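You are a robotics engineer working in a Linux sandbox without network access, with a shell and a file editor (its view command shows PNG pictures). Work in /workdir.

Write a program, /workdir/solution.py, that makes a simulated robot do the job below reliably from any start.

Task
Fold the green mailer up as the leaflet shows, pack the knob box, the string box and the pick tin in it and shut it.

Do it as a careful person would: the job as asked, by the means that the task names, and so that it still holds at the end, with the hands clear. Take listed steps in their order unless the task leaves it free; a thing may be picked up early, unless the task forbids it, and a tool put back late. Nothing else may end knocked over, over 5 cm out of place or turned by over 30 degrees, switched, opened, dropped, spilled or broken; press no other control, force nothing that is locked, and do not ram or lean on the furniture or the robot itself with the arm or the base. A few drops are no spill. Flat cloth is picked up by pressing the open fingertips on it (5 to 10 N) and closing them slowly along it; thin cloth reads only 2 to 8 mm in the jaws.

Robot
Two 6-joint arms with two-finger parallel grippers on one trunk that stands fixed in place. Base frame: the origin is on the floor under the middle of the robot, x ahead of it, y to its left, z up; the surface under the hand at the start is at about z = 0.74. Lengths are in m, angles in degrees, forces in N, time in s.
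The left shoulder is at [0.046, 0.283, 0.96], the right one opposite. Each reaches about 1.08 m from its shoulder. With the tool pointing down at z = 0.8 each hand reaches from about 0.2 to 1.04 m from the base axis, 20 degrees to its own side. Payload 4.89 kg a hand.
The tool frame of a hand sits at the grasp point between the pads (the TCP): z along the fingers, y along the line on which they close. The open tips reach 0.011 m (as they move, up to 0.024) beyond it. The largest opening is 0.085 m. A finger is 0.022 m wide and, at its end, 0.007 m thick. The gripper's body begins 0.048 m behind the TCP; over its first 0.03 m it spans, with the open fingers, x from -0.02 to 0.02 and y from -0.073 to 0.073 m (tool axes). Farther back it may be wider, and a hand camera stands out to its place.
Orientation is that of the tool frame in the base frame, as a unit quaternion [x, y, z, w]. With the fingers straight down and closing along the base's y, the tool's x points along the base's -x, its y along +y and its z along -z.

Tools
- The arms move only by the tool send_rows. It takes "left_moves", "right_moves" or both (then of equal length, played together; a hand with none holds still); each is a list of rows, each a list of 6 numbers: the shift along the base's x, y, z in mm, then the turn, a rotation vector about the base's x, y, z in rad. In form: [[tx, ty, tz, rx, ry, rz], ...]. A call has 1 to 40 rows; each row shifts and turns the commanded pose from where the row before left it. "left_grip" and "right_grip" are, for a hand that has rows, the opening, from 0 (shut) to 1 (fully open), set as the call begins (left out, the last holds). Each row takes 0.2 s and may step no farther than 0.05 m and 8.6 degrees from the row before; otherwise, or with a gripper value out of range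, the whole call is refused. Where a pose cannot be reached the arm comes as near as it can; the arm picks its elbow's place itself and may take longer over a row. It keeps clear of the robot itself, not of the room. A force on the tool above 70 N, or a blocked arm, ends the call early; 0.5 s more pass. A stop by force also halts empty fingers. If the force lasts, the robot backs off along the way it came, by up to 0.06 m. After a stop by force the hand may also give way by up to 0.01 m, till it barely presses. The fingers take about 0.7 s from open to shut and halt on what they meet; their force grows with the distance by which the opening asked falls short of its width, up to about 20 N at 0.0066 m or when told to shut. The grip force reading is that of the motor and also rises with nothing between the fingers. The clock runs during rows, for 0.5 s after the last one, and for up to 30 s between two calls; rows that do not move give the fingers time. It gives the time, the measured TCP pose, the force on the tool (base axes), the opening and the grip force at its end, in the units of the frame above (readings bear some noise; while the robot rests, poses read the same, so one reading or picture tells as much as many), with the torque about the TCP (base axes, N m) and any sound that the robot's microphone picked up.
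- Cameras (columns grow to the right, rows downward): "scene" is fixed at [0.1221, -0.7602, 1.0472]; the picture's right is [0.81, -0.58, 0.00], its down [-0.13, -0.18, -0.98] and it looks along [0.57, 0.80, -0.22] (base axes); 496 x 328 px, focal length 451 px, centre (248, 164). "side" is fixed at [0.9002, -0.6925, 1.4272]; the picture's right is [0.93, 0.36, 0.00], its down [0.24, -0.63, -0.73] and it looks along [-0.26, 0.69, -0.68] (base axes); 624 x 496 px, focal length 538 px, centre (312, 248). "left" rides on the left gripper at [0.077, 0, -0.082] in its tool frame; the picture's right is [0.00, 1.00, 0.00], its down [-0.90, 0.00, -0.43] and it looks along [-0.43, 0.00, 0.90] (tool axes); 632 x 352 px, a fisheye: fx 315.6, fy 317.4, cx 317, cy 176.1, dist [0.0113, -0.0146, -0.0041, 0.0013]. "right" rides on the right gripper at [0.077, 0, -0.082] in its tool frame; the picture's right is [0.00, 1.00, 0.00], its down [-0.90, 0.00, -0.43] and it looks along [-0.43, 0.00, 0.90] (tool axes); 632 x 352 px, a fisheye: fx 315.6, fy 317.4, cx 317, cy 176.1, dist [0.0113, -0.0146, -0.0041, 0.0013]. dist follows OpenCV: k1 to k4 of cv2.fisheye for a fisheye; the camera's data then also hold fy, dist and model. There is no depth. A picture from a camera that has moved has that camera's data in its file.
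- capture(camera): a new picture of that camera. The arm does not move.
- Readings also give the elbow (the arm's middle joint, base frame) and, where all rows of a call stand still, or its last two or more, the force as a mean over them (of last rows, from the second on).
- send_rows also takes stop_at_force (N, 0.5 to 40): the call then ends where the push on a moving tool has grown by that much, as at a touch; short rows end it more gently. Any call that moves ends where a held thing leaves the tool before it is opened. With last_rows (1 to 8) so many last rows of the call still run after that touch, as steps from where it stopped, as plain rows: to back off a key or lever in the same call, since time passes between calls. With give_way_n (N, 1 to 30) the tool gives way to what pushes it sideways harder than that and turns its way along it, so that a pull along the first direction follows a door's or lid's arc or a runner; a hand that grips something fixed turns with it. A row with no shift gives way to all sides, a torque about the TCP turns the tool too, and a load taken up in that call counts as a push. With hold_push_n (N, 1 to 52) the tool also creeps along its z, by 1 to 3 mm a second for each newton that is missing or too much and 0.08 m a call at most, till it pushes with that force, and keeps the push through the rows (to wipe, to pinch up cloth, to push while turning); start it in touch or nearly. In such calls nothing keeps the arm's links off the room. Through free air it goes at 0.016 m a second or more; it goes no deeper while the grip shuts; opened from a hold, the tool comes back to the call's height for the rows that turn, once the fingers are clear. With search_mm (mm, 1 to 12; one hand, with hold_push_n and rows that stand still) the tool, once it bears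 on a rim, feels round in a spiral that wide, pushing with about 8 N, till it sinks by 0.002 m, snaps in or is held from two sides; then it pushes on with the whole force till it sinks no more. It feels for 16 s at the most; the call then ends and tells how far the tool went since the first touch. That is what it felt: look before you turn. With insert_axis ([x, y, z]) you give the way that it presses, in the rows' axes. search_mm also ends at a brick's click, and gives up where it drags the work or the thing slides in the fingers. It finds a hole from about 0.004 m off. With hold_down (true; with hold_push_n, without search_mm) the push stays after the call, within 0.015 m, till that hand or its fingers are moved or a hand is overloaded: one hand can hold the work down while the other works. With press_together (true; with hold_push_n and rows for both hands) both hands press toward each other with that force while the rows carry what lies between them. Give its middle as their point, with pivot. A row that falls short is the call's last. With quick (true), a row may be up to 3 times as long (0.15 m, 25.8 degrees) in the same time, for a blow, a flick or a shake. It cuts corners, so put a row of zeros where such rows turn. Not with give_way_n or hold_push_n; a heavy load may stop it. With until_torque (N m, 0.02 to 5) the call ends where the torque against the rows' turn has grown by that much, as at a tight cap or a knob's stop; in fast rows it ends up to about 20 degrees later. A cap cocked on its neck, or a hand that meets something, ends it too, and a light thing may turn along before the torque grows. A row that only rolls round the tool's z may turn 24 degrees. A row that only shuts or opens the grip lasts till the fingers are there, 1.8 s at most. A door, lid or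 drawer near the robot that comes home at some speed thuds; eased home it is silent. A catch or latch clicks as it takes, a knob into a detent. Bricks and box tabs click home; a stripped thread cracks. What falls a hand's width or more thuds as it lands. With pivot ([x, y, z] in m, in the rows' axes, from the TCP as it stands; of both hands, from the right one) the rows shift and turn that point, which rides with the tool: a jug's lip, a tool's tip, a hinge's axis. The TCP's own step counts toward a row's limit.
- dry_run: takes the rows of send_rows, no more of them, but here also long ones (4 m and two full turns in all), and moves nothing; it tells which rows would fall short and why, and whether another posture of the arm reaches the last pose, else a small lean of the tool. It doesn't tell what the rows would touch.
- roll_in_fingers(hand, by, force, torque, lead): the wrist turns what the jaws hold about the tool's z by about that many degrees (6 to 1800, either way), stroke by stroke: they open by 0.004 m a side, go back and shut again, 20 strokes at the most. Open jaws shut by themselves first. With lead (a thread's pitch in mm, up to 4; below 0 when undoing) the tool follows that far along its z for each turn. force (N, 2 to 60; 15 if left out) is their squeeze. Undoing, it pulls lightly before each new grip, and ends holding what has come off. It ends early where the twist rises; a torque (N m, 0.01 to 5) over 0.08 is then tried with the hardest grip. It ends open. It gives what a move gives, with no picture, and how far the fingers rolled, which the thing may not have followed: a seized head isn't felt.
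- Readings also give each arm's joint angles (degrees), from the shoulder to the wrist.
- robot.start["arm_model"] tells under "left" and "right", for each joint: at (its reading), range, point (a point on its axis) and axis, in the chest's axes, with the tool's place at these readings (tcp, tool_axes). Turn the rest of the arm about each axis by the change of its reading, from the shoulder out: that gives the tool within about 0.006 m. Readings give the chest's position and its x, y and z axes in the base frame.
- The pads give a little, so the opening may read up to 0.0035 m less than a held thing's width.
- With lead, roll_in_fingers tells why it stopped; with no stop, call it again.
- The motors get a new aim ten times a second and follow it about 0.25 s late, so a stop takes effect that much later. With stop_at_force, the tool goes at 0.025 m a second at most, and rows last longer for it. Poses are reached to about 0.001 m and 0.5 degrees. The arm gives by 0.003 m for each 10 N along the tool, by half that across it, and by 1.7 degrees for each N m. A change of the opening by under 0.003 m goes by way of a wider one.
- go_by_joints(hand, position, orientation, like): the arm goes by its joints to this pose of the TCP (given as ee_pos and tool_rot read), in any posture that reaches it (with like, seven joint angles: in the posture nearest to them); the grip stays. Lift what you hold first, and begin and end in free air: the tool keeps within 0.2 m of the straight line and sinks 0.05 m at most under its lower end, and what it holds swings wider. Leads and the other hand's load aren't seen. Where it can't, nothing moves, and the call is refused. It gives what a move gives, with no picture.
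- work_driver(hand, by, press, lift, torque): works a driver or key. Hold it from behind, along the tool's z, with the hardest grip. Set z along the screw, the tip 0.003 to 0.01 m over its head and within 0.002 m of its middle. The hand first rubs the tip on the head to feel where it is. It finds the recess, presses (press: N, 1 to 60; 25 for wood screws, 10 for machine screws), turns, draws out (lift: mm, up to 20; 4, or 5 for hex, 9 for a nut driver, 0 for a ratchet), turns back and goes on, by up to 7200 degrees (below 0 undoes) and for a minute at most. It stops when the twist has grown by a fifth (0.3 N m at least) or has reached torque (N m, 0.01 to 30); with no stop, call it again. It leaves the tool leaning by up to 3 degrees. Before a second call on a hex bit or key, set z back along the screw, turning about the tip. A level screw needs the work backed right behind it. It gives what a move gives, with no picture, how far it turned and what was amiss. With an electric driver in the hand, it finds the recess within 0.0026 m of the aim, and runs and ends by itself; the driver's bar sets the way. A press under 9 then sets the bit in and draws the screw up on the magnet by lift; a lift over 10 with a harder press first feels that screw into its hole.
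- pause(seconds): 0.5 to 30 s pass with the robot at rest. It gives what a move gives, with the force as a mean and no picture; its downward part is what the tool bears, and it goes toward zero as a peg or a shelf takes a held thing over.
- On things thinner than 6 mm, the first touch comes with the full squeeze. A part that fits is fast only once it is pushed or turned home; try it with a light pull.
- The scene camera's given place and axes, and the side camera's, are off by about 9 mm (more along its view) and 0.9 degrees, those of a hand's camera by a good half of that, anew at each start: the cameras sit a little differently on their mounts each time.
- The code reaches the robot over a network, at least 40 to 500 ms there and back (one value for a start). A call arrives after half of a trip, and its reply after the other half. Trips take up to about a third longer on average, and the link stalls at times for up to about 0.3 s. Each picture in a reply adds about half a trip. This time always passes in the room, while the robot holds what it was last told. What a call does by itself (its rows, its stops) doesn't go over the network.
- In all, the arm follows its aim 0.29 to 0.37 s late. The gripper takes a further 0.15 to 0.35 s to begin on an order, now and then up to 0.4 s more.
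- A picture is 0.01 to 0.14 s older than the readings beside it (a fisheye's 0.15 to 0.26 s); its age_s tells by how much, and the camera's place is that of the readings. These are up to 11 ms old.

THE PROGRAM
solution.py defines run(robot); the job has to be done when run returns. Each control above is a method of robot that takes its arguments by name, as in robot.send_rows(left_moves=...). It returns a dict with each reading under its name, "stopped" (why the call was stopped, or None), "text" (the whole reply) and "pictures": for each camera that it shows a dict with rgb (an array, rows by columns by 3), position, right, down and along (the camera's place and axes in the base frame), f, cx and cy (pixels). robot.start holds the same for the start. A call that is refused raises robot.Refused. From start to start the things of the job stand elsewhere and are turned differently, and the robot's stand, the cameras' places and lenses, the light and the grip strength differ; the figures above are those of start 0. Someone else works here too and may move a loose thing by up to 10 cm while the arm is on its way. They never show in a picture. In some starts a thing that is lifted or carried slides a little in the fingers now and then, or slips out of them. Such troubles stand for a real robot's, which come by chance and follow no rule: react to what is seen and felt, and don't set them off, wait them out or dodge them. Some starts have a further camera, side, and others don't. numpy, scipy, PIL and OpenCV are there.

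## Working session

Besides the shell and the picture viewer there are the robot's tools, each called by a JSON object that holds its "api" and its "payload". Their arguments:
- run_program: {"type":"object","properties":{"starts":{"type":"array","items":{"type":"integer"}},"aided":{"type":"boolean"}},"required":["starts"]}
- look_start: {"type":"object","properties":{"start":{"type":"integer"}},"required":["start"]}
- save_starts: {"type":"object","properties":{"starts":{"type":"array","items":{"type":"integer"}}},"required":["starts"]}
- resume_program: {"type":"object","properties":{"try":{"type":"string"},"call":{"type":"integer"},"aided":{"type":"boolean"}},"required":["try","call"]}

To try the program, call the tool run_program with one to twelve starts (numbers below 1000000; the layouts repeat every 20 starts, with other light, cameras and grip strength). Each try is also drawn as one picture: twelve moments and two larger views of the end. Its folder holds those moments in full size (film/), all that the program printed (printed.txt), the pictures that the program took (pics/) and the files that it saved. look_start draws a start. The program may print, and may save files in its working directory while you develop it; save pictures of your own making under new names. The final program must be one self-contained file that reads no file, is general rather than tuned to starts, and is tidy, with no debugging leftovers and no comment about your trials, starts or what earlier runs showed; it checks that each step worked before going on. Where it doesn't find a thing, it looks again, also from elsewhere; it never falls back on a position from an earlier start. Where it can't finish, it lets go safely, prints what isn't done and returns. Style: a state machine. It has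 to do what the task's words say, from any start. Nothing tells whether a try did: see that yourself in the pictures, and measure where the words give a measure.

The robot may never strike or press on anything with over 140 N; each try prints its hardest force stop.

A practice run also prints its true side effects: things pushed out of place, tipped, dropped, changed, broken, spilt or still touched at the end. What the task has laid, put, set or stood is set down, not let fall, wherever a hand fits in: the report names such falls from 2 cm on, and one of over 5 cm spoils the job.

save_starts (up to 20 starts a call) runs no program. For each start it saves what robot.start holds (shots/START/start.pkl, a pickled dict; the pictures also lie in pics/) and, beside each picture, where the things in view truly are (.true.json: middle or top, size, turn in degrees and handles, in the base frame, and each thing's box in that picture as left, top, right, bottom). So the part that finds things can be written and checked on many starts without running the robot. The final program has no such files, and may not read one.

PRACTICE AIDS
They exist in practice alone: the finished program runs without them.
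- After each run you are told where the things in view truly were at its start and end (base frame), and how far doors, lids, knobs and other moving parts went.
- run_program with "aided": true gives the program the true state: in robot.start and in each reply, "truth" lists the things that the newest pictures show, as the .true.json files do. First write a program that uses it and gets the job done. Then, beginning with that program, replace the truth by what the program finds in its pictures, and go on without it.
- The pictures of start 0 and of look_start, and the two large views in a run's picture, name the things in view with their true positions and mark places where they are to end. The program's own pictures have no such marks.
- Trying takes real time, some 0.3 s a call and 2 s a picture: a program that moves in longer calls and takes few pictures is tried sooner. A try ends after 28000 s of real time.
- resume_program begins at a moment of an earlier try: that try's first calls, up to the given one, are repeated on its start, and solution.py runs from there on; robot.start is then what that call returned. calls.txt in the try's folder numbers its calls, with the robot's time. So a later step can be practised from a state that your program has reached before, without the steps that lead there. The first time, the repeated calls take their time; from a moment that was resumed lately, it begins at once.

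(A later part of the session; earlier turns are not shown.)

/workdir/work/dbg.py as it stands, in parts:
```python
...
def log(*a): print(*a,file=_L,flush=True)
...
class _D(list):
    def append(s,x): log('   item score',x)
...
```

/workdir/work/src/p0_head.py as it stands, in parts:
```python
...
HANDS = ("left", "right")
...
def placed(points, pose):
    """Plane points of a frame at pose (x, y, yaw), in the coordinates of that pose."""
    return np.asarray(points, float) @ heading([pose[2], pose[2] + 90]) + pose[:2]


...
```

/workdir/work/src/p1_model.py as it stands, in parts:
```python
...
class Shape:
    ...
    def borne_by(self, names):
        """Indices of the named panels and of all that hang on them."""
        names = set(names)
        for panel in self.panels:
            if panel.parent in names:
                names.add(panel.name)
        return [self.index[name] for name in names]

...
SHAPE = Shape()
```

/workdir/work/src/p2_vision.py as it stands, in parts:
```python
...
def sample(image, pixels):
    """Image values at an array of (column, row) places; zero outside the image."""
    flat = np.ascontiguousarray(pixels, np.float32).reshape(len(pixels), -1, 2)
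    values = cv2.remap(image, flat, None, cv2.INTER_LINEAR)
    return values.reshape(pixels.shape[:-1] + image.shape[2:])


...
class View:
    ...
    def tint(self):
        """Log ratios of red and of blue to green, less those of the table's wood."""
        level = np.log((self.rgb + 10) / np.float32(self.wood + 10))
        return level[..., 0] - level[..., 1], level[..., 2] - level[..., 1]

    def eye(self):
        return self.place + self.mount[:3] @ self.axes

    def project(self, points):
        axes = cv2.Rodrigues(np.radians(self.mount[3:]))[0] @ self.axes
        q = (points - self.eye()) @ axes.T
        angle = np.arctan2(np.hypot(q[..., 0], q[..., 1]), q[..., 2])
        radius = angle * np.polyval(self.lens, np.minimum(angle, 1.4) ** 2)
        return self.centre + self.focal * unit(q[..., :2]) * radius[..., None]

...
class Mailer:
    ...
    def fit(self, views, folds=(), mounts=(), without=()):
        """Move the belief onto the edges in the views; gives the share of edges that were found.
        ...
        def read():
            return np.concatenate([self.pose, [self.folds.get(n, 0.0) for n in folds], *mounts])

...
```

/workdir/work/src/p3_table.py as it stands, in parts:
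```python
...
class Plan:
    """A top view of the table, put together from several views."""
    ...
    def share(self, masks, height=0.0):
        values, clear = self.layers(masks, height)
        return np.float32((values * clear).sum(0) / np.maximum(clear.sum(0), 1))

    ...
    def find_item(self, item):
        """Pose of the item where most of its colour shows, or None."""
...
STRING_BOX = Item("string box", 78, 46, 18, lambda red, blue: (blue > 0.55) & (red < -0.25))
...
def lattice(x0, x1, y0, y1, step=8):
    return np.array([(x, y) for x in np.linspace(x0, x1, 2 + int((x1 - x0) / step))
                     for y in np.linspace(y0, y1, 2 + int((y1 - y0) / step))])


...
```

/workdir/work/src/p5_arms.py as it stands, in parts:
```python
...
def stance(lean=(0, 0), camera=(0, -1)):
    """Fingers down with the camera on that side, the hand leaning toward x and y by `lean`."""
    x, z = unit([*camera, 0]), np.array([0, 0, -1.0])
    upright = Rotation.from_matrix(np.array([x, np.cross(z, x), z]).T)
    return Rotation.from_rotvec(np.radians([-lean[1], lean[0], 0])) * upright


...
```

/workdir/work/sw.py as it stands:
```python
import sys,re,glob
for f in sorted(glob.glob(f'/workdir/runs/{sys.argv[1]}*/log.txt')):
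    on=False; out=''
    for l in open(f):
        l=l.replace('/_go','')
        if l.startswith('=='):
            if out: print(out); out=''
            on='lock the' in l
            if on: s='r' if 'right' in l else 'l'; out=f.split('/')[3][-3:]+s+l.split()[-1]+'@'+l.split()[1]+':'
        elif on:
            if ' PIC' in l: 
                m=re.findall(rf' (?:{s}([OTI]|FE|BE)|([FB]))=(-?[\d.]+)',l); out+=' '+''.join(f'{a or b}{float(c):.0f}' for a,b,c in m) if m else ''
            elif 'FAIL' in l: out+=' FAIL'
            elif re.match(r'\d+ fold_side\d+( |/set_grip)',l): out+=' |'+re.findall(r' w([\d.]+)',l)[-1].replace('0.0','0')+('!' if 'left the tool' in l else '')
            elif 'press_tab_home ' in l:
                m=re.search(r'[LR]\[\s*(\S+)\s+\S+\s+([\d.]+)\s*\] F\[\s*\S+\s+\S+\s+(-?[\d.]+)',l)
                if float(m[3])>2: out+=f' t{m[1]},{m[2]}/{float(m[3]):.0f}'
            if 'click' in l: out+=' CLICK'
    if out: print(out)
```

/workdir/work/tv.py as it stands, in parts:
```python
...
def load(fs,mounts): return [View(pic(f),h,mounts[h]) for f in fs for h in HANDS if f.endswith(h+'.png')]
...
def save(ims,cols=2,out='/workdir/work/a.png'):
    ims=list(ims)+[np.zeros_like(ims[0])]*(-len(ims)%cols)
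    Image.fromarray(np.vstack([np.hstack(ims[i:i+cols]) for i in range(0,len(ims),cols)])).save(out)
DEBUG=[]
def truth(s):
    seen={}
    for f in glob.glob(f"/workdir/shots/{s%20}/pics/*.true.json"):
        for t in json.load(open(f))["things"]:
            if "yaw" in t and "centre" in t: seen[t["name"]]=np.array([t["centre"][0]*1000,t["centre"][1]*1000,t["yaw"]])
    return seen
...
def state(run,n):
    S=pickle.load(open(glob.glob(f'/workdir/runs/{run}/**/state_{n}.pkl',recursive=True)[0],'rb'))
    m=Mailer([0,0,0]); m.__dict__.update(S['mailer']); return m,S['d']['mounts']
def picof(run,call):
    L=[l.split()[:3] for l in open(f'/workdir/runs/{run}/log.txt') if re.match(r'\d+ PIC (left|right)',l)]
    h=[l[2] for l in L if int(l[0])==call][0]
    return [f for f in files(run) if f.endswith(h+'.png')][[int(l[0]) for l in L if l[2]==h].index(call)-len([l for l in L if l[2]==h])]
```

```bash
cd /workdir/work; python sw.py 041 | sed 's/FE[0-9]*//g; s/BE[0-9]*//g; s/O89\|O90\|O88//g; s/  */ /g; s/ t-\?9[0-9.]*,[0-9.]*\/[0-9]*//g' | grep -E "FAIL|^1..[rl]0" | cut -c1-250 | awk '/FAIL/{print;next}{print substr($0,1,170)}'
```

```text
100r0@227: B83 F93B90 I22 |0 T0 |0 I25T2O38 |0 T1O78I23 |40.1 |40.9 I70T77F91 |27.3 I80T78 |21.5! |18.7 I98T69 |9.6 I111 |9.6 |9.3 |22.6 I102T64 |28.4 I95 |17.9 I104T65 |
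100r1@324: |0 |0 O78 |40 |40.4 I87T58 |28.0 I97T60 |19.2 I104T63 |12.2! |12.3 T65I110 |9.7 T67I113 |9.7 T70I110 |23.2 I100T63 |28.8 I95T61 |18.9 I104T63 |12.8! |13.6 T66I
100r2@389: |0 |0 O76 |39.9 O85 |40.7 I88T57 |29.0 I95T61 |17.3 I106T63 |15.1! |12.5 T66I109F90 |9.4 T67I113 |9.4 T69I111 |22.8 I100T64 |28.3 I95T61 |19.1 I102T64 |11.2 T6
101r0@193: F85 F91B89 I22 |0.2 |0.2 I24T2O39 |0.2 T1O75I22 |39.6 O86 |39.9 I47T98 |26.9 I59 |17.8! |17.8 I88T80 |11.9! CLICK |11.9 I100 |9.4 |9.4 |22.6 I98 I91
101l0@264: |0 I17T6 |0 I20T8O40 |0 T6O79I18 |40.2 |40.9 I44T99 |28.5 I57 |20.4 I84T82 |11.5! CLICK |11.9 T81I98 |9.5 T82 |9.5 |22.3 I96 I92
102r0@217: F83 F90B88 |0 I20 |0 I22T4O38 |0 T3O78I20 |39.4 |40.8 I43T99 |28.0 I56 |20.9 I77T88 |13.9 T71I102 |9.6 T69I111 |9.6 T74I106 |23.1 I102T77 |28.9 |18.4 I101T78 |
102l0@293: |0 I20T2 |0 I26T5O36 |0 T3O75I23 |40.3 O87 |40.3 I47T98 |28.0! |29.1 I56 |19.8 I82T84 |25.8! |12.0 T70I107 |9.2 I110 |9.2 |22.5 I103T76 |27.9 |18.3 I101T78 |12
103r0@220: T0 F82 F90B88 |0 I20T2 |0 I23T4O39 |0 T3O75I21 |40.1 |41.0 I45T99 |29.3 I56 |21.0 I81T85 |12.8! CLICK |12.8 T80I100 |9.7 |9.7 |22.9 I98T81 I90
103l0@293: |0 I20 |0 I28T3O36 |0 T1O76I24 |39.5 |40.6 I56T87 |28.9 I59T96 |20.9 I75T89 |15.3! |11.9 T69I109 |9.7 I110 |9.7 |21.9 I106T73 |28.4 T74 |18.8 T76I103 |11.9 T78
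104r0@227: F93B89 |0.1 I20T0 |0.1 FAIL
104l0@328: |0 I7T15 |0 I8T18O38 |0 T16O78 |39.9 |40.3 I43T99 |27.7 I57 |19.0 I89T78 |11.7! CLICK |11.7 T81I98 |9.6 T82 |9.6 |21.9 I91
106r0@241: T0 F84B81 F90B88 |0 I22 |0 I31T3O34 |0 T1O76I25 |40 |40.4 I124T20 |28.0 I136T19 |19.4 I130T34 |13.6 I126T47 |9.2 I123T57 |9.2 I121T59 |22.2 I118T46 |28.4 I113T
106r1@333: |0 |0 O78 |39.8 |40.3 I103T41 |28.7 I112T43 |18.3 I122T44 |13.1 I124T49 |9.1 T58I122 |9.1 T59I120 |22.4 I116T47 |28.9 I111T44 |17.8 I123 |13.6 I124T48 |9.3 T57
107r0@198: F81B83 F90B89 |0 I21 |0 I27T3O35 |0 FAIL
107l0@302: |0 I20 |0 FAIL
107l1@330: |0 |0 FAIL
109r0@224: B79 F92B90 I17 |0.4 T5 |0.4 I20T6O38 |0.4 T5O76I18 |39.9 |40.6 I66T80F91 |28.0 I68T90 |19.0 I87T80 |11.8 I107T69 |9.1 I111 |9.1 I109T71 |22.1 I107T72 |28.1 |18
109l0@310: |0 I21T2 |0 I23T4O38 |0 T3O76I21 |40.1 |40.1 I46T98 |29.2 I56 |19.4 I85T82 |15.3! |13.4 T72I102 |9.2 T69I111 |9.2 |22.0 I104T76 |28.2 |18.1 I102T77 |11.9 T78I1
110r0@192: B82 F90B89 |0 I20T-1 |0 I29T3O36 |0 T1O78I25 |39.4 |40.9 I54T89 |27.5 I58T98 |20.6 I79T86 |11.1! |13.3 CLICK T80I100 |9.4 |9.4 |22.9 I98T81 I91
110l0@259: |0.1 I20 |0.1 I27T3O36 |0.1 T1O74I23 |39.4 O86 |39.9 I48T98 |27.4 I57T99 |19.4! |19.4 I88T78 |26.4! |12.5 T70I105 |9.8 I110 |9.8 CLICK T80I100 |21.4 I93
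111r0@211: F84B83 F90B89 I21 |0 |0 I24O39 |0 O79I22 |39.5 |40.8 I44T99 |27.6 I58 |19.6 I86T80 |10.6 I110T69 |9.3 I111 |9.3 |22.6 I103T76 |28.5 |18.2 I102T77 |13.2 |9.7 |9
111l0@300: |0 I19T-1 |0 I28T3O36 |0 T1O75I24 |40 |40.2 I56T89 |26.5 I59T99 |18.4 I89T79 |10.5 I110T69 |9.1 T71 |9.1 |21.9 T70 |27.9 |18.5 I97T71 |14.3! |11.8 T69I109 |9.0
112r0@229: T1 B82 F89B90 |0 I20 |0 I28T3O36 |0 T1O78I25 |39.9 |41.1 I119T24 |26.3 I134T22 |19.8 I130T34 |13.7 I125T48 |9.2 I122T57 |9.2 I120T59 |22.7 I117T46 |28.3 I113T4
112r1@323: |0.2 |0.2 O79 |40.1 |40.9 I102T42 |25.0! |29.1 I111T44 |18.6 I120T46 |13.1! |12.6 T49I124 |9.4 T57I122 |9.4 T60I120 |22.9 I115T48 |28.6 I110T46 |19.0 I118T47 |
112r2@385: |0 |0 O78 |40.2 |40.6 I102T42 |27.5 I113T44 |18.2 I121T45 |15.7 T50I119 |9.3 T58I122 |9.3 T60I119 |22.9 I114T48 |28.6 I110T45 |16.8 I122T46 |12.4! |13.0 T50 |9
114r0@220: T0 F86B76 F93B88 |0 I21 |0 I24T2O39 |0 T1O76I22 |39.4 |40.5 I51T93F91 |29.1 I56T99 |19.9 I82T84 |13.3 I102T71 |9.2 I110T70 |9.6 |22.0 I104T75 |28.2 |18.7 I102T
114l0@298: |0 I20 |0 I27T5O36 |0 T3O76I24 |39.7 |40.1 I47T98 |29.3 I56 |20.3 I81T84 |13.6 I104T71 |9.3 I110 |9.3 |23.0 I104T76 |28.3 |18.7 I101T78 |12.6 |9.7 T79 |9.7 |22
```

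```bash
cd /workdir; for s in 103 109 101 110 111 104; do echo "--- $s"; awk '/shut the lid 0/,/shut the lid 1/' runs/041_start$s/log.txt | grep -vE "steady|stand_by|back_off|inspect|renew" | sed 's#/_go##g; s/  */ /g; s/(lF[^)]*)//; s/stopped in row.*force on.*/TOUCH/; s/stopped in.*left the tool.*/LOST/; s/\(knob box\|string box\|pick tin\)\[[^]]*\]//g; s/[lr]\(FE\|BE\|[TIO]\)=[^ ]*//g; s/PIC right//; s/shut1[0-9]*//' | tr -s ' ' | tail -n +5 | tr '\n' ';' | cut -c1-900; echo; done
```

```text
--- 103
 SEE 520 r [0.77, 0.73, 0.71] [ 1.1 -2.3 0.3] B=90(84) LID=-8(-1) rW=89(93) lW=104(93);521 R[ 1.2 28.7 185.6] F[-0.2 0.2 0.5] w33.9;522 TF=48.7 LID=4.1 B=86.5;523 R[ -0.8 -38.4 84.1] F[ 1. -3.1 5. ] w35.3;524 R[ -0.9 -41. 73.8] F[ 1.5 -1.9 4.5] w35.6;525 TF=119.2 LID=59.2;526 R[ -0.3 -14.8 89.8] F[ 0.8 -0.7 2.2] w33.9 LOST;528 R[ 0. -29.7 87.3] F[0.4 0.6 1.4] w33.9;529 TF=99.7 LID=71.5 F=84.3;530 /settle R[ -1.2 -33.6 60.8] F[0.6 0.9 1.8] w33.9;531 green mailer[ 1.2 -1.3 741. 0.3 0. ] TF=88.5 LID=90.9;532 R[129.6 -33.2 125.1] F[ 0.4 -0. 0. ] w33.9;533 ;540 ; SEE 540 r [0.63, 0.82, 0.8] [ 0.9 -0.7 -0.7] F=84 B=94 LID=81 rW=89(93) lW=104(93);!! FAIL the lid does not stay shut;== 546 1048s shut the lid 1;

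--- 109
 SEE 535 r [0.85, 0.83, 0.84] [ 1.7 -0.3 0.2] B=88(85) LID=-5(-1) rW=88(92) lW=102(93);536 R[ -0.2 32.5 185.3] F[-0.5 -0. 0.6] w34.0;537 TF=50.0 LID=3.6 B=86.1;538 R[ 0.8 -41.2 86.1] F[-1. -3.8 3.3] w34.5;539 R[ 0.9 -43.1 73.2] F[-1.4 -2.8 3.5] w35.1;540 TF=113.9 LID=61.6;541 R[ 0.2 -30.1 87. ] F[0.4 1.2 1.6] w33.9;542 TF=103.5 LID=72.2;543 /settle R[ 0. -34. 60.8] F[0.8 1.1 1.8] w33.9;544 F=89.1 TF=88.7 LID=90.9;545 R[131.5 -34.3 123.2] F[-0.5 -0.2 0.3] w33.9;546 ;553 ; SEE 553 r [0.76, 0.85, 0.87] [ 1.4 -0.3 0.4] F=88 B=94 LID=81 rW=88(92) lW=102(93);!! FAIL the lid does not stay shut;== 559 1217s shut the lid 1;

--- 101
 SEE 455 r [0.74, 0.73, 0.76] [ 0.3 -1.5 0.6] B=89(85) LID=-7(-1) rW=90(94) lW=96(89);456 R[ -1. 30.1 186.7] F[-0. 0.3 0.5] w33.8;457 TF=46.9 LID=3.5 B=86.8;458 R[ 0.8 -41.1 83.1] F[-1.1 -3.3 3.6] w35.2;459 R[ 1. -42.5 74.2] F[-0.4 -3.3 4.2] w35.2;460 green mailer[ 1.4 -0.5 741. -0.4 0. ] TF=116.5 LID=60.1;461 R[ 1.1 -29.2 87.6] F[-0.1 1.2 1.1] w33.8;462 TF=100.3 LID=71.5 F=85.2;463 /settle R[ 0.1 -34.2 60.1] F[0.6 1.2 2.9] w33.8;464 TF=88.1 LID=91.4;465 R[129.1 -34.3 122.3] F[-0.1 0.2 0.4] w33.8;466 ;474 ; SEE 474 r [0.72, 0.77, 0.82] [ 1.6 -0.9 -0.3] F=85 B=94 LID=81 rW=90(94) lW=96(89);!! FAIL the lid does not stay shut;== 480 1152s shut the lid 1;

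--- 110
 SEE 459 r [0.83, 0.8, 0.82] [ 3.2 -1.8 -0.3] B=87(84) LID=-4(-1) rW=89(93) lW=100(92);460 R[ 1. 30.8 187.5] F[-0.1 0.1 0.7] w34.2;461 TF=47.6 LID=3.5;462 R[ -0.1 -39.6 83.9] F[ 1.2 -2.3 3.4] w35.4;463 R[ -0.1 -41.7 71.2] F[ 0.1 -2.8 3.8] w35.9;464 TF=118.3 LID=61.9 B=91.3;465 R[ -0.1 -16.3 87.2] F[-0.6 -1. 1.5] w37.6 LOST;467 R[ -0.2 -16.2 89.1] F[ 0.1 -2. -0.2] w33.9 LOST;469 R[ 0.6 -29.5 88.8] F[-0.3 0.2 2.9] w33.9;470 green mailer[ 7.6 -10.1 741. 0.7 0. ] TF=100.3 LID=68.5 F=84.2;471 /settle R[ -0. -32.5 61.9] F[ 0.7 -1. 8.3] w33.9;472 LID=90.3 TF=89.0;473 R[130.2 -31.7 124.4] F[0.2 0.6 0. ] w33.5;474 ;480 ; SEE 480 r [0.66, 0.8, 0.81] [ 3.8 -0.1 0.6] F=84 B=93 LID=82 rW=89(93) lW=100(92);!! FAIL the lid does not stay shut;== 486 993s shut the lid 1;

--- 111
 SEE 523 r [0.77, 0.76, 0.75] [ 2.8 -2. 0.3] B=87(84) LID=-5(-1) rW=90(95) lW=104(95);524 R[ 1.7 30.1 185.2] F[-0. 0. 0.3] w34.0;525 TF=48.7 LID=3.5 B=86.6;526 R[ -2. -42.3 81.7] F[-1.2 -2.9 5.1] w35.2;527 R[ -1.7 -43.6 72.5] F[ 1.2 -3.4 4.9] w35.2;528 TF=115.8 LID=61.4;529 R[ -2. -30. 87.3] F[-0.6 1.6 1.6] w33.8;530 TF=103.1 LID=71.8;531 /settle R[ 0.6 -32.6 60.2] F[1.1 1.6 4.3] w34.3;532 F=89.1 TF=88.2 LID=91.4;533 R[132.1 -31.9 124.7] F[1.1 0.7 0. ] w33.6;534 ;541 green mailer[ 5.8 -1.2 741. -0.7 0. ] ; SEE 541 r [0.71, 0.76, 0.82] [ 1.9 -2. -0.5] F=88 B=94 LID=80 rW=90(95) lW=104(94);!! FAIL the lid does not stay shut;== 547 1154s shut the lid 1;

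--- 104
 SEE 523 r [0.84, 0.84, 0.83] [ 1.1 -2.2 -0.5] B=91(86) LID=-8(-1) rW=91(94) lW=100(89);524 R[ -0.8 30.1 187.3] F[-0.2 0.1 0.2] w34.1;525 TF=44.0 LID=3.1 B=87.4;526 R[ 1.4 -39.2 85.4] F[ 0.1 -3.3 3.6] w34.8;527 R[ 1.4 -41.4 72.5] F[ 0.8 -3.5 4.8] w35.0;528 TF=119.8 LID=60.4;529 R[ 1.6 -29. 86.6] F[-0.4 1.8 1.6] w34.2;530 TF=103.7 LID=71.8;531 /settle R[ -0.7 -32.3 60.2] F[0.6 0.7 2.4] w34.2;532 F=89.1 TF=88.2 LID=91.4;533 R[129.9 -32.7 125. ] F[ 0.6 -0.4 -1. ] w34.2;534 ;541 ; SEE 541 r [0.76, 0.86, 0.86] [ 0.2 -2. -0.4] F=88 B=94 LID=82 rW=91(94) lW=100(89);!! FAIL the lid does not stay shut;== 547 1159s shut the lid 1;
```

```bash
cd /workdir; f(){ sed 's#/_go##g; s/  */ /g; s/stopped in row.*passed its.*/STOP70/; s/stopped in.*left the tool.*/LOST/' | cut -c1-170; }; for s in 104 107; do echo "--- $s"; grep -B7 -A1 "passed its limit" runs/041_start$s/log.txt | head -9 | f; done; echo; grep -B4 -A3 "did not get" runs/041_start107/log.txt | head -9 | f; echo; grep -B3 "not in the mailer" runs/041_start114/log.txt | f; echo;  awk '/bend the tuck flap 0/,/fold up the back/' runs/041_start114/log.txt | grep -E "SEE|raise_back[0-9]*(/_go)? |==" | f | head -24
```

```text
--- 104
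261 fold_side1319/lift_edge (lF[-2.7 -0.3 37.1]) R[200.4 -24.4 51.4] F[2.3 1.2 1.6] w0.1
262 fold_side1319/lift_edge (lF[-2.7 -0.2 37.2]) R[235.4 -25.4 50.4] F[0.2 0. 0.1] w0.1
263 fold_side1320/inspect/settle (lF[-2.9 -0.3 36.9]) R[189.9 -30.1 124.2] F[-0.9 -0.1 -0. ] w0.1
264 PIC right
 SEE 264 r [0.86, 0.87, 0.84] [ 0.5 -1.9 -0.6] rFE=91(95) lFE=99(94) LID=-2(1) lBE=96(90) rI=15
265 fold_side1322 (lF[-3.2 -1.5 38.5]) R[250.1 -6.7 40.6] F[-0.1 1. 0.7] w0.1
266 PIC right rI=20.4 rT=0.2
267 fold_side1324 (lF[0.5 0.3 2.5]) R[225.4 -5.8 9.7] F[-0.4 -0.2 1.1] w0.1 STOP70
268 fold_side1324/renew_holds L[-31.4 -8.9 5.7] F[-4.4 1.3 35.4] w0.0 
--- 107
236 fold_side1320/inspect/settle (lF[-3.5 0.3 33.9]) R[190.5 -28.9 125. ] F[-0.5 -0.4 0.5] w0.0
237 PIC right
 SEE 237 r [0.86, 0.84, 0.85] [ 0.1 -0.6 0. ] rFE=84(89) lBE=98(90) rI=17
238 fold_side1322 (lF[-4.6 0.3 34.2]) R[252.7 -8.5 41.6] F[ 0.2 -0.1 0.2] w0.0
239 PIC right rI=21.2
240 fold_side1324 (lF[-5.3 -0.4 35.5]) R[183. -8.4 83.9] F[ 0.5 -0.4 -0.3] w0.0
241 PIC right rI=26.8 rT=2.6 rO=34.6
242 fold_side1327 (lF[-1. -1.4 4.3]) R[176.5 -1.9 26.3] F[-0.7 0.1 0.1] w0.0 STOP70
243 fold_side1327/renew_holds L[-33.9 -7.1 5.7] F[-8.1 2.8 38.3] w0.0 

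 SEE 325 l [0.87, 0.88, 0.88] [-2.7 -1.8 -0.7] rFE=81(89) lFE=86(92) rO=93(90) lI=16
326 fold_side1322 L[-250.7 -7.6 40. ] F[ 0.3 -0.2 -0.1] w0.0 (rF[ 2.1 -1.5 32.4])
327 PIC left lI=20.0
328 fold_side1324 L[-245.8 -7.7 26.7] F[-0.8 0.5 -0.1] w0.0 (rF[ 2.9 0.5 31.3])
!! FAIL the left hand did not get where it was sent
329 back_off945 L[-246.3 -7.3 82.5] F[-0.3 -0.1 0.2] w10.1 (rF[ 2.5 -0.9 31.9])
330 back_off947 L[-246.3 -7.3 82.4] F[ 0.7 0. -0.4] w10.1 (rF[ 1.7 -1.2 31.9])
== 330 637s lock the left side wall 1
--

387 pack1405/pose_inside/look_inside L[ -0.5 -22.3 149.1] F[-0. -0.3 0. ] w0.0 
388 PIC left green mailer[ 3.7 -2.2 741. -0. 0. ] string box[ 55.5 5.3 752. 87. 0. ]
389 pack1405/pose_inside/look_inside L[ -0.3 -34.3 139.3] F[-1. 0.7 -0.4] w0.0 
!! FAIL the string box is not in the mailer

== 75 124s bend the tuck flap 0
 SEE 86 r [0.87, 0.88, 0.89] [-0.8 -2. 0.2] F=91 rFE=-34(-37) TF=-1(0)
 SEE 103 r [0.86, 0.85, 0.86] [-0.6 -2.3 0.2] F=91 rFE=-34(-37) TF=23(24)
 SEE 109 r [0.88, 0.88, 0.89] [-1. -2.4 0.2] F=91 rFE=-34(-37) TF=44(43)
== 109 194s raise the back wall 0
 SEE 120 r [0.83, 0.88, 0.89] [-0.4 -1.3 0. ] rFE=-34(-37) B=-0(-0)
121 raise_back1225 (lF[-1.8 -2.2 36.8]) R[ 0. 280.1 38.9] F[-0.4 -0.2 0.8] w0.2
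122 raise_back1226 (lF[-1.3 -1.7 37.3]) R[ 1.6 54.8 173.6] F[0.3 0.1 0.8] w0.2
123 raise_back1226 (lF[-1.4 -1.8 36.7]) R[ 1.6 54.8 173.4] F[ 0.2 -0.3 -0. ] w0.2
124 raise_back1227 (lF[-1.5 -1.7 36.8]) R[ 1.1 170.3 133.2] F[-0.2 0.3 0.1] w0.2
125 raise_back1228 (lF[-1.9 -1.8 36.1]) R[ 1.2 216.3 148.1] F[ 0.4 0.5 -0.7] w0.2
126 raise_back1229 (lF[-2.5 -1. 36.9]) R[211.9 30.1 139.7] F[-0.4 -0.1 0.6] w0.2
 SEE 128 r [0.88, 0.87, 0.87] [-0.6 -1.7 0. ] rFE=-34(-37) B=-0(0)
== 131 241s raise the back wall 1
 SEE 132 r [0.86, 0.87, 0.86] [-0.4 -1.3 -0. ] rFE=-34(-37) B=-0(0)
133 raise_back1225 (lF[-0.4 -1.3 36.4]) R[ -3.3 279.9 39.3] F[-0.1 0.4 0.1] w0.1
134 raise_back1226 (lF[-1.3 -1.1 37.1]) R[ -2.2 56.6 174.5] F[-1.5 -0.7 -0.1] w0.1
135 raise_back1226 (lF[-1.1 -1.5 36.4]) R[ -2.4 56.3 174.9] F[ 0.2 0.1 -0.2] w0.1
136 raise_back1227 (lF[-1.3 -1.8 36.7]) R[ -2.2 173.2 133.1] F[-0.3 0.3 0. ] w0.1
137 raise_back1228 (lF[-1. -2.2 36.1]) R[ -2.9 218. 148.7] F[0. 0.2 0.5] w0.1
138 raise_back1229 (lF[-1.5 -1.9 36.1]) R[207.8 30.7 141.7] F[ 0.3 0.5 -0.3] w0.1
 SEE 140 r [0.89, 0.89, 0.88] [-0.7 -1.5 0. ] B=-1(0)
== 143 271s raise the back wall 2
 SEE 144 r [0.87, 0.87, 0.87] [-0.6 -1.7 0. ] rFE=-34(-37) B=-0(0)
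```

```bash
cd /workdir; sed -n 327,331p runs/041_start107/calls.txt | cut -c1-260; grep -A32 "def work_pose" work/src/p4_layout.py; grep -n "^[A-Z_]* = " work/src/p4_layout.py | cut -c1-200; for r in runs/041_*; do grep -m1 -A60 "fold up the front" $r/log.txt >/dev/null; python - $r <<'E'
import sys,pickle,glob,re
r=sys.argv[1]; n=[l.split()[1] for l in open(r+'/log.txt') if 'fold up the front' in l][0]
print(r[-3:],pickle.load(open(f'{r}/state_{n}.pkl','rb'))['mailer']['pose'].round(),end='; ')
E
done; python - <<'E'
import pickle,numpy as np
np.set_printoptions(precision=3,suppress=True)
s=pickle.load(open('/workdir/shots/0/start.pkl','rb')); m=s['arm_model']['left']; print(); print(str(m)[:1100])
E
```

```text
327 632.7 s capture
328 633.9 s send_rows
329 636.4 s send_rows
330 637.3 s send_rows
331 639.7 s send_rows
    def work_pose(self, items):
        """A pose for the blank with its lid away from the robot and room for both hands."""
        gaps = [self.distance_to([footprint(item, pose)]) for item, pose in items.items()]
        poses = np.array([(*shift, turn) for shift in lattice(-90, 180, -180, 200, 10)
                          for turn in range(-40, 41, 4)]) + BEST_WORK_POSE
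        costs = np.linalg.norm((poses - BEST_WORK_POSE) * [1, 0.4, 7], axis=1)
        best = (np.inf, None)
        for cost, pose in zip(np.sort(costs), poses[np.argsort(costs)]):
            if cost >= best[0]:
                break
            if self.inset(placed(NEEDS_TABLE, pose)).min() < 10:
                continue
            zone = placed(NEEDS_ROOM, pose)
            if self.least(self.room, zone) > 15:
                cost += 45 * sum(self.least(gap, zone) < 12 for gap in gaps)
                best = min(best, (cost, tuple(pose)))
        if best[1] is None:
            raise StepFailed("no room to fold the mailer was found")
        return np.array(best[1])

    def route(self, start, goal, items):
        """Poses by which the blank slides to a free place, turns there and slides to the goal."""
        gaps = [self.distance_to([footprint(item, pose)]) for item, pose in items.items()]
        turn = wrap(goal[2] - start[2])
        ends, results = [placed(PIVOT, start), placed(PIVOT, goal)], []
        for via in np.vstack([ends, ends[1] + lattice(-90, 90, -120, 60, 20)]):
            for by in (turn, turn - 360 * np.sign(turn))[:1 + int(abs(turn) > 140)]:
                stations = [pose_about(place, goal[2] - left)
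                            for place, left in ((ends[0], by), (via, by), (via, 0), (ends[1], 0))]
                swept = self.swept(stations)
                cost = (sum(np.linalg.norm(via - end) for end in ends) + 2 * abs(by)
                        + 40 * max(0, -10 - self.inset(swept).min())
                        + 200 * max(0, 20 - self.least(self.room, swept))
5:PIVOT = np.array([0.0, 35.0])
6:NEEDS_TABLE = np.array([(x, y) for s in (1, -1)
9:NEEDS_ROOM = np.vstack([lattice(-365, 365, -65, 25), lattice(-300, 300, -60, 60),
12:BEST_WORK_POSE = np.array([495.0, -150.0, -86.0])
15:SPOT_PAIRS = (((-196, 0), (196, 0)), ((-117, -79), (112, 165)), ((117, -79), (-112, 165)))
100 [ 493. -203.  -87.]; 101 [497. -75. -91.]; 102 [ 522. -138.  -85.]; 103 [ 495. -161.  -84.]; 104 [ 494. -120.  -85.]; 106 [465. -72. -81.]; 107 [ 456. -167.  -85.]; 109 [ 484. -130.  -85.]; 110 [ 475. -215.  -86.]; 111 [ 497. -161.  -88.]; 112 [ 474. -171.  -87.]; 114 [ 494. -222.  -86.]; 
{'at': [6.0, 21.65, 0.0, 86.21, 107.86, 90.0, 6.03], 'range': [[-170.0, 170.0], [-95.0, 112.0], [0.0, 0.0], [2.0, 164.0], [-66.0, 273.0], [-170.0, 170.0], [-175.0, 175.0]], 'point': [[0.06, 0.42, 0.0], [0.0456, 0.2828, 0.0], [0.0456, 0.2828, 0.0], [0.2152, 0.3966, 0.395], [0.5863, 0.3576, 0.2748], [0.573, 0.2313, 0.2748], [0.6725, 0.2208, 0.1748]], 'axis': [[0.0, 0.0, -1.0], [0.1046, 0.9945, 0.0], [0.0, 0.0, 0.0], [0.1046, 0.9945, 0.0], [-0.1046, -0.9945, 0.0], [0.9945, -0.1046, 0.0], [0.0, 0.0, 1.0]], 'slides': [False, False, False, False, False, False, False], 'tcp': [0.6725, 0.2208, 0.0327], 'tool_axes': [[-1.0, -0.0004, 0.0], [-0.0004, 1.0, 0.0], [0.0, 0.0, -1.0]]}
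```

```bash
cd /workdir/work; cat > ik.py <<'E'
from tv import *
exec(open('src/p5_arms.py').read())
from scipy.optimize import least_squares
S=pickle.load(open('/workdir/shots/0/start.pkl','rb'))['arm_model']
def fk(h,q):
    m=S[h]; R=np.eye(3); t=np.zeros(3); P=[]
    for a,p,ax,x in zip(m['at'],m['point'],m['axis'],q):
        r=cv2.Rodrigues(np.radians(x-a)*np.array(ax))[0]; P.append(R@p+t); t=t+R@(p-r@p); R=R@r
    return (R@m['tcp']+t)*1000+[0,0,220],Rotation.from_matrix(R@np.array(m['tool_axes']).T),np.array(P)*1000+[0,0,220]
def ik(h,pose,tip,rot,q0=None):
    Z=Rotation.from_euler('z',pose[2],degrees=True); rot=Z*rot; p=Z.apply(tip)+[*pose[:2],0]-rot.apply([0,0,24])
    def f(x):
        a,b,_=fk(h,np.insert(x,2,0)); return np.r_[a-p,300*(b*rot.inv()).as_rotvec()]
    r=least_squares(f,np.delete(S[h]['at'],2) if q0 is None else q0); return r.x,round(np.linalg.norm(r.fun),1)
if __name__=='__main__':
  L=lambda a:Rotation.from_euler('y',a,degrees=True)*stance((0,-10))
  for pose in ((444,-109,-83),(456,-167,-85),(465,-72,-81),(497,-75,-91),(495,-150,-86),(468,-225,-86)):
    print(pose,*ik('left',pose,(-246,-7,27),L(-55)),'|',*ik('right',pose,(240,-8,10),L(55)))
  for h in HANDS:
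    for e in ((0.14,-.99),(-.14,.99)):
      for lean in (0,22): print(h,e,lean,*ik(h,(0,0,0),(962,-126,9),stance(np.array(e)*lean,e)))
E
python ik.py; grep -E "green mailer\[|== " ../runs/041_start107/log.txt | sed 's/ [a-zA-Z]*=[-0-9.]*//g; s/  */ /g' | cut -c1-70 | tail -14; sed -n '/^243 /,/^25[0-9] PIC/p' ../runs/041_start107/log.txt | sed 's/  */ /g' | cut -c1-120 | head -9
```

```text
(444, -109, -83) [-12.1  44.1 157.1 211.4  35.    5.5] 0.0 | [-39.8  27.2 135.1 122.7  47.2 -57.7] 0.0
(456, -167, -85) [ -0.3  45.2 148.3 216.5  37.9  21.3] 0.0 | [-46.2  28.1 131.3 116.7  50.2 -62.1] 0.0
(465, -72, -81) [-19.   40.5 158.2 201.9  34.5  -3.1] 0.0 | [-32.4  29.5 131.9 125.9  44.  -51.7] 0.0
(497, -75, -91) [-15.   32.8 141.4 168.5  34.6 -13.8] 0.0 | [-36.2  28.3 140.2 138.7  40.6 -44. ] 0.0
(495, -150, -86) [ -3.3  41.8 143.4 203.3  36.4  15.1] 0.0 | [-41.6  30.  128.7 119.8  46.5 -56.4] 0.0
(468, -225, -86) [  9.4  46.3 139.9 218.4  41.9  33.3] 0.0 | [-50.9  30.1 125.4 110.8  52.7 -65.5] 0.0
left (0.14, -0.99) 0 [ 22.8  88.1   0.   99.5  88.2 121. ] 101.5
left (0.14, -0.99) 22 [ 27.   88.    0.   93.5 105.9 121.6] 151.8
left (-0.14, 0.99) 0 [ 22.8  88.1   0.   99.5  88.2 -59. ] 101.5
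left (-0.14, 0.99) 22 [ 18.4  90.    0.  106.5  69.9 -59.6] 56.7
right (0.14, -0.99) 0 [  9.7  86.5   0.   88.7  89.7 -88.3] 18.3
right (0.14, -0.99) 22 [  3.7  87.4   0.   86.8  67.9 -94.3] 8.2
right (-0.14, 0.99) 0 [ 9.7 86.5  0.  88.7 89.7 91.7] 18.4
right (-0.14, 0.99) 22 [ 15.6  87.7   0.   89.2 111.3  96.5] 35.0
== 78 145s bend the tuck flap 0
89 PIC right green mailer[ -2.1 -3. 742. -0.4 0. ]
== 114 216s raise the back wall 0
== 133 257s fold up the back wall 0
== 162 326s fold in the right ears 0
== 177 366s fold in the left ears 0
193 PIC left green mailer[ -1.3 -1.5 742. -0. 0. ]
== 198 414s lock the right side wall 0
202 PIC right green mailer[ -1.6 -2.1 742. -0.1 0. ]
== 246 502s lock the right side wall 1
247 PIC right green mailer[-55.2 -1.8 741. 2. 0. ]
== 302 591s lock the left side wall 0
== 330 637s lock the left side wall 1
== 339 648s lock the left side wall 2
243 fold_side1327/renew_holds L[-33.9 -7.1 5.7] F[-8.1 2.8 38.3] w0.0 
!! FAIL a move was stopped (stopped in row 8 (left hand): the force on the tool passed its limit at 70 N (the readings a
244 back_off945 (lF[-8.3 3.5 37. ]) R[175.9 -0.1 85.8] F[-0.1 -0.1 0.4] w10.1
245 back_off947 (lF[-8.4 3.4 37.3]) R[230.1 -36.1 99.7] F[ 0.3 -0.4 0.2] w10.1
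246 back_off949/stand_by/settle (lF[-8.2 3.4 36.9]) R[190.1 -29.7 125.4] F[-0. 0.4 0.3] w0.1
== 246 502s lock the right side wall 1
247 PIC right green mailer[-55.2 -1.8 741. 2. 0. ] B=88.0 rO=11.5 rI=25.1 rT=-0.5
 SEE 247 r [0.38, 0.68, 0.76, 0.77] [ 1.2 -1.3 -0.4] rFE=81(88) B=91(88) LID=-5(1) lBE=98(89) rI=17(25)
248 fold_side1317/square_walls/steady/hold/release/press L[22.5 -7.8 5.9] F[ 3.9 4.6 15. ] w0.0 
```

```bash
cd /workdir/work; python - <<'E'
from tv import *
for s in range(20):
    t=truth(s); print(s,t['green mailer'].astype(int),*[f"{n[:4]}{t[n].astype(int)}={np.hypot(*(t[n][:2]-[60,420])):.0f}" for n in ('knob box','string box','pick tin') if n in t and np.hypot(*(t[n][:2]-[60,420]))>800],end='; ')
E
echo; grep -A3 "passed its limit" ../runs/041_start104/log.txt | grep -c x; sed -n '/^268 /,$p' ../runs/041_start104/log.txt | grep -m2 -E "PIC|SEE" | cut -c1-150; sed -n '/def parking_pose/,/^def /p' src/p4_layout.py; grep -B2 -A1 "^388 PIC" ../runs/041_start114/log.txt | cut -c1-100; cat ../runs/041_*/log.txt | grep "item score" | sed 's/.*(//; s/)//' | sort -n | head -12 | tr '\n' ';'
cat > t9.py <<'E'
from tv import *
run='041_start114'; m,mo=state(run,220); v=load([picof(run,388)],mo); P=Plan(v); it=STRING_BOX
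c=P.share([it.colour(*v[0].tint())],14); sp=ndimage.gaussian_filter(c,4)-1.5*ndimage.gaussian_filter(c,12); print('\n',sp.max(),v[0].wood)
im=v[0].rgb.astype(np.uint8); i2=im.copy(); i2[it.colour(*v[0].tint())]=(255,0,255); i2[v[0].robot>0]//=3; i2[v[0].robot>0,0]+=100; save([im,i2])
E
python t9.py
```

```text
0 [ 695 -131  134] pick[766  30  64]=807; 1 [ 635  -74 -100]; 2 [721 -76  75] knob[ 962 -126  -82]=1054 pick[913  27 -16]=939; 3 [ 614 -218  -22]; 4 [ 610 -150   58]; 5 [ 509  -44 -144] pick[777  44  73]=810; 6 [660 -83  71]; 7 [ 524 -118  179]; 8 [ 444 -223 -126]; 9 [ 539 -170   50]; 10 [ 556 -230  -81]; 11 [ 570 -145 -150]; 12 [ 691 -154  108] knob[805   1 169]=855; 13 [719 -35 131]; 14 [ 493 -163  -82]; 15 [ 660 -166 -125] pick[834 119  91]=830; 16 [ 480 -156  -81]; 17 [ 486 -126   13]; 18 [ 546 -188   44]; 19 [ 629 -132  126]; 
0
272 PIC right green mailer[ -0.4  -0.8 741.    0.4   0. ]
  SEE 272 r [0.84, 0.87, 0.87] [ 0.7 -1.2  0.2] rFE=90(95) lFE=99(94) LID=-2(1) lBE=97(90)
    def parking_pose(self, item, items, keep_free, work_pose):
        """The nearest pose for the item to the left of the work that has room for the fingers."""
        others = [footprint(other, pose) for other, pose in items.items() if other != item]
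        room = np.minimum(self.room, self.distance_to(others))
        unused = self.distance_to([keep_free])
        places = placed(lattice(-520, -200, -220, 360, 12), work_pose)
        for place in sorted(places, key=lambda p: np.linalg.norm(p - items[item][:2])):
            pose = np.array([*place, work_pose[2] + 90])
            area = footprint(item, pose)
            if (place[0] > 400 and self.inset(area).min() > 40 and self.least(room, area) > 28
                    and self.least(unused, area) > 20 and self.least(self.headroom, area) > 50):
                return pose
        raise StepFailed(f"no free place for the {item.name} was found")
386 pack1404 L[ 15.  -26.9  91.8] F[-0.3 -0.6  0.3] w0.0 
387 pack1405/pose_inside/look_inside L[ -0.5 -22.3 149.1] F[-0.  -0.3  0. ] w0.0 
388 PIC left green mailer[  3.7  -2.2 741.   -0.    0. ] string box[ 55.5   5.3 752.   87.    0. ]
389 pack1405/pose_inside/look_inside L[ -0.3 -34.3 139.3] F[-1.   0.7 -0.4] w0.0 
0.5, 0.96;0.52, 0.95;0.56, 0.97;0.57, 0.93;0.57, 0.95;0.58, 0.98;0.59, 0.95;0.59, 0.99;0.6, 0.96;0.63, 0.96;0.63, 0.98;0.66, 0.73;
 0.23904288 [166.8 118.4  72.3]
```

View /workdir/work/a.png

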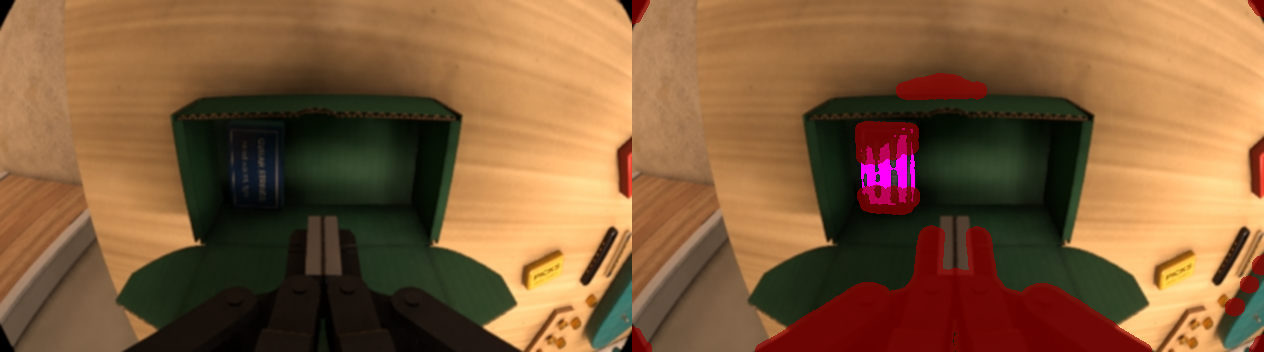

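```bash
cd /workdir/work; cat > t9.py <<'E'
from tv import *
run='041_start114'; m,mo=state(run,220); v=load([picof(run,388)],mo); v[0].clear[:]=1
p=Plan(v).find_item(STRING_BOX); print(p,DEBUG)
for run,st,call in (('041_start103',546,540),('041_start109',559,553),('041_start101',480,474),('041_start110',486,480),('041_start111',547,541),('041_start104',547,541),('040_start103',476,470),('040_start103',476,501)):
    m,mo=state(run,st); v=load([picof(run,call)],mo)
    m.folds.update({'lid':90,'tuck':90,'front':88,'back':90}); d=SHAPE.borne_by(['lid'])
    s=[round(m.fit(v),2) for k in range(3)]
    out=[]
    for z in range(66,88,3):
        pts=np.c_[placed(lattice(-86,-80,-48,-40,3),m.pose)]; pts=np.c_[pts,np.full(len(pts),z)]
        out.append(sample(v[0].green,v[0].project(pts)).mean())
    print(run,s[-1],np.array(out))
E
python t9.py; sed -n 6,12p src/p4_layout.py; grep -A4 "def least\|def distance_to" src/p4_layout.py
```

```text
[ 505.  -275.2    3. ] [(0.7, 0.49)]
041_start103 0.55 [0.9 0.8 0.1 0.  0.  0.  0.  0. ]
041_start109 0.64 [1.  0.6 0.  0.  0.  0.  0.  0. ]
041_start101 0.6 [0.4 0.8 0.  0.  0.  0.  0.  0. ]
041_start110 0.57 [1.  0.5 0.  0.  0.  0.  0.  0. ]
041_start111 0.66 [0.5 0.5 0.  0.  0.  0.  0.  0. ]
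041_start104 0.61 [1.  0.9 0.1 0.  0.  0.  0.  0. ]
040_start103 0.45 [0.9 0.8 0.8 0.8 0.8 0.2 0.  0. ]
040_start103 0.52 [1.  0.9 0.8 0.8 0.8 0.8 0.2 0. ]
NEEDS_TABLE = np.array([(x, y) for s in (1, -1)
                        for x, y in ((250 * s, -45), (250 * s, 10), (230 * s, 50), (145 * s, -115),
                                     (45 * s, -145), (145 * s, 190), (85 * s, 295))])
NEEDS_ROOM = np.vstack([lattice(-365, 365, -65, 25), lattice(-300, 300, -60, 60),
                        lattice(-245, 245, -135, 135), lattice(-160, 160, -150, 290),
                        lattice(-90, 90, 290, 345)])
BEST_WORK_POSE = np.array([495.0, -150.0, -86.0])
    def distance_to(self, point_sets):
        marks = np.ones(self.plan.grid.shape[:2], np.uint8)
        for points in point_sets:
            cells = np.rint((points - Plan.CORNER) / Plan.CELL).astype(int)
            cells = cells[np.all((cells >= 0) & (cells < Plan.SIZE), 1)]
--
    def least(self, distances, points):
        return 1000 - self.plan.at(1000 - distances, points).max()

    def in_the_way(self, gap, points, blank):
        """Whether the points come close to a thing, and closer than the blank already lies."""
```

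```bash
cd /workdir; for s in 103 109 101 110; do awk '/pack the knob box 0/,/right wing/' runs/041_start$s/log.txt | grep -E "==|PIC.*(string box|tin|mailer)|close_up[0-9]*/(press|_go) " | sed 's#/_go##; s/  */ /g; s/^[0-9]* //; s/PIC left //; s/ w0.[0-9] *//; s/close_up[0-9]*//; s/knob box\[[^]]*\]//; s/ 7[45][0-9]\.//g; s/ 0\. \]/]/g' | grep -vE "L\[.* (9[0-9]|3[0-9]|1[23][0-9])\.[0-9 ]*\] F" | tr '\n' ';' | cut -c1-620; echo; done
```

```text
== 426 802s pack the knob box 0; pick tin[-64.7 10.3 87.8];== 444 835s make room for the lid's wings 0;/press L[45.9 14.1 24.9] F[-0.9 -0.3 4.6];string box[ 46.7 6.3 88.8];/press L[-58.1 15.1 23.8] F[-0.1 0.4 2.9];/press L[-58.2 14.9 23.9] F[0.5 1.9 4.2]; pick tin[-45.8 7.9 88.8];== 468 877s fold in the right wing 0;

== 442 944s pack the knob box 0;green mailer[ -3.2 -1.6 0.7]  pick tin[-72. 3.9 90.7];== 461 985s make room for the lid's wings 0;/press L[45.8 9.3 24.8] F[-0. -0.6 4.9];string box[ 43.5 3.1 89.7];/press L[-63. 13.6 23.6] F[-0.8 -0.2 4.6]; pick tin[-48.9 3.7 90.7];== 484 1032s fold in the right wing 0;

== 369 876s pack the knob box 0; string box[ 58.3 8.4 92.] pick tin[-66.7 2.4 -91.];== 387 919s make room for the lid's wings 0;/press L[49. 13.9 25.1] F[-1.9 1.5 5.1];string box[ 47.3 8.4 92.];/press L[-59.1 11.2 23.8] F[-0.8 -0.7 4.3]; pick tin[-46.7 1.4 -90.];== 410 970s fold in the right wing 0;

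== 368 736s pack the knob box 0; pick tin[-62.6 7.8 -87.6];== 386 776s make room for the lid's wings 0;/press L[45. 11.8 24.9] F[-1.3 -0.6 4.1];string box[ 44.5 5.1 -92.6];/press L[-55.5 13.7 23.7] F[-0.1 0.5 2.7];/press L[-55.4 13.7 23.7] F[-1.1 0.3 4.7]; pick tin[-45.5 8.4 -87.6];== 410 820s fold in the right wing 0;
```

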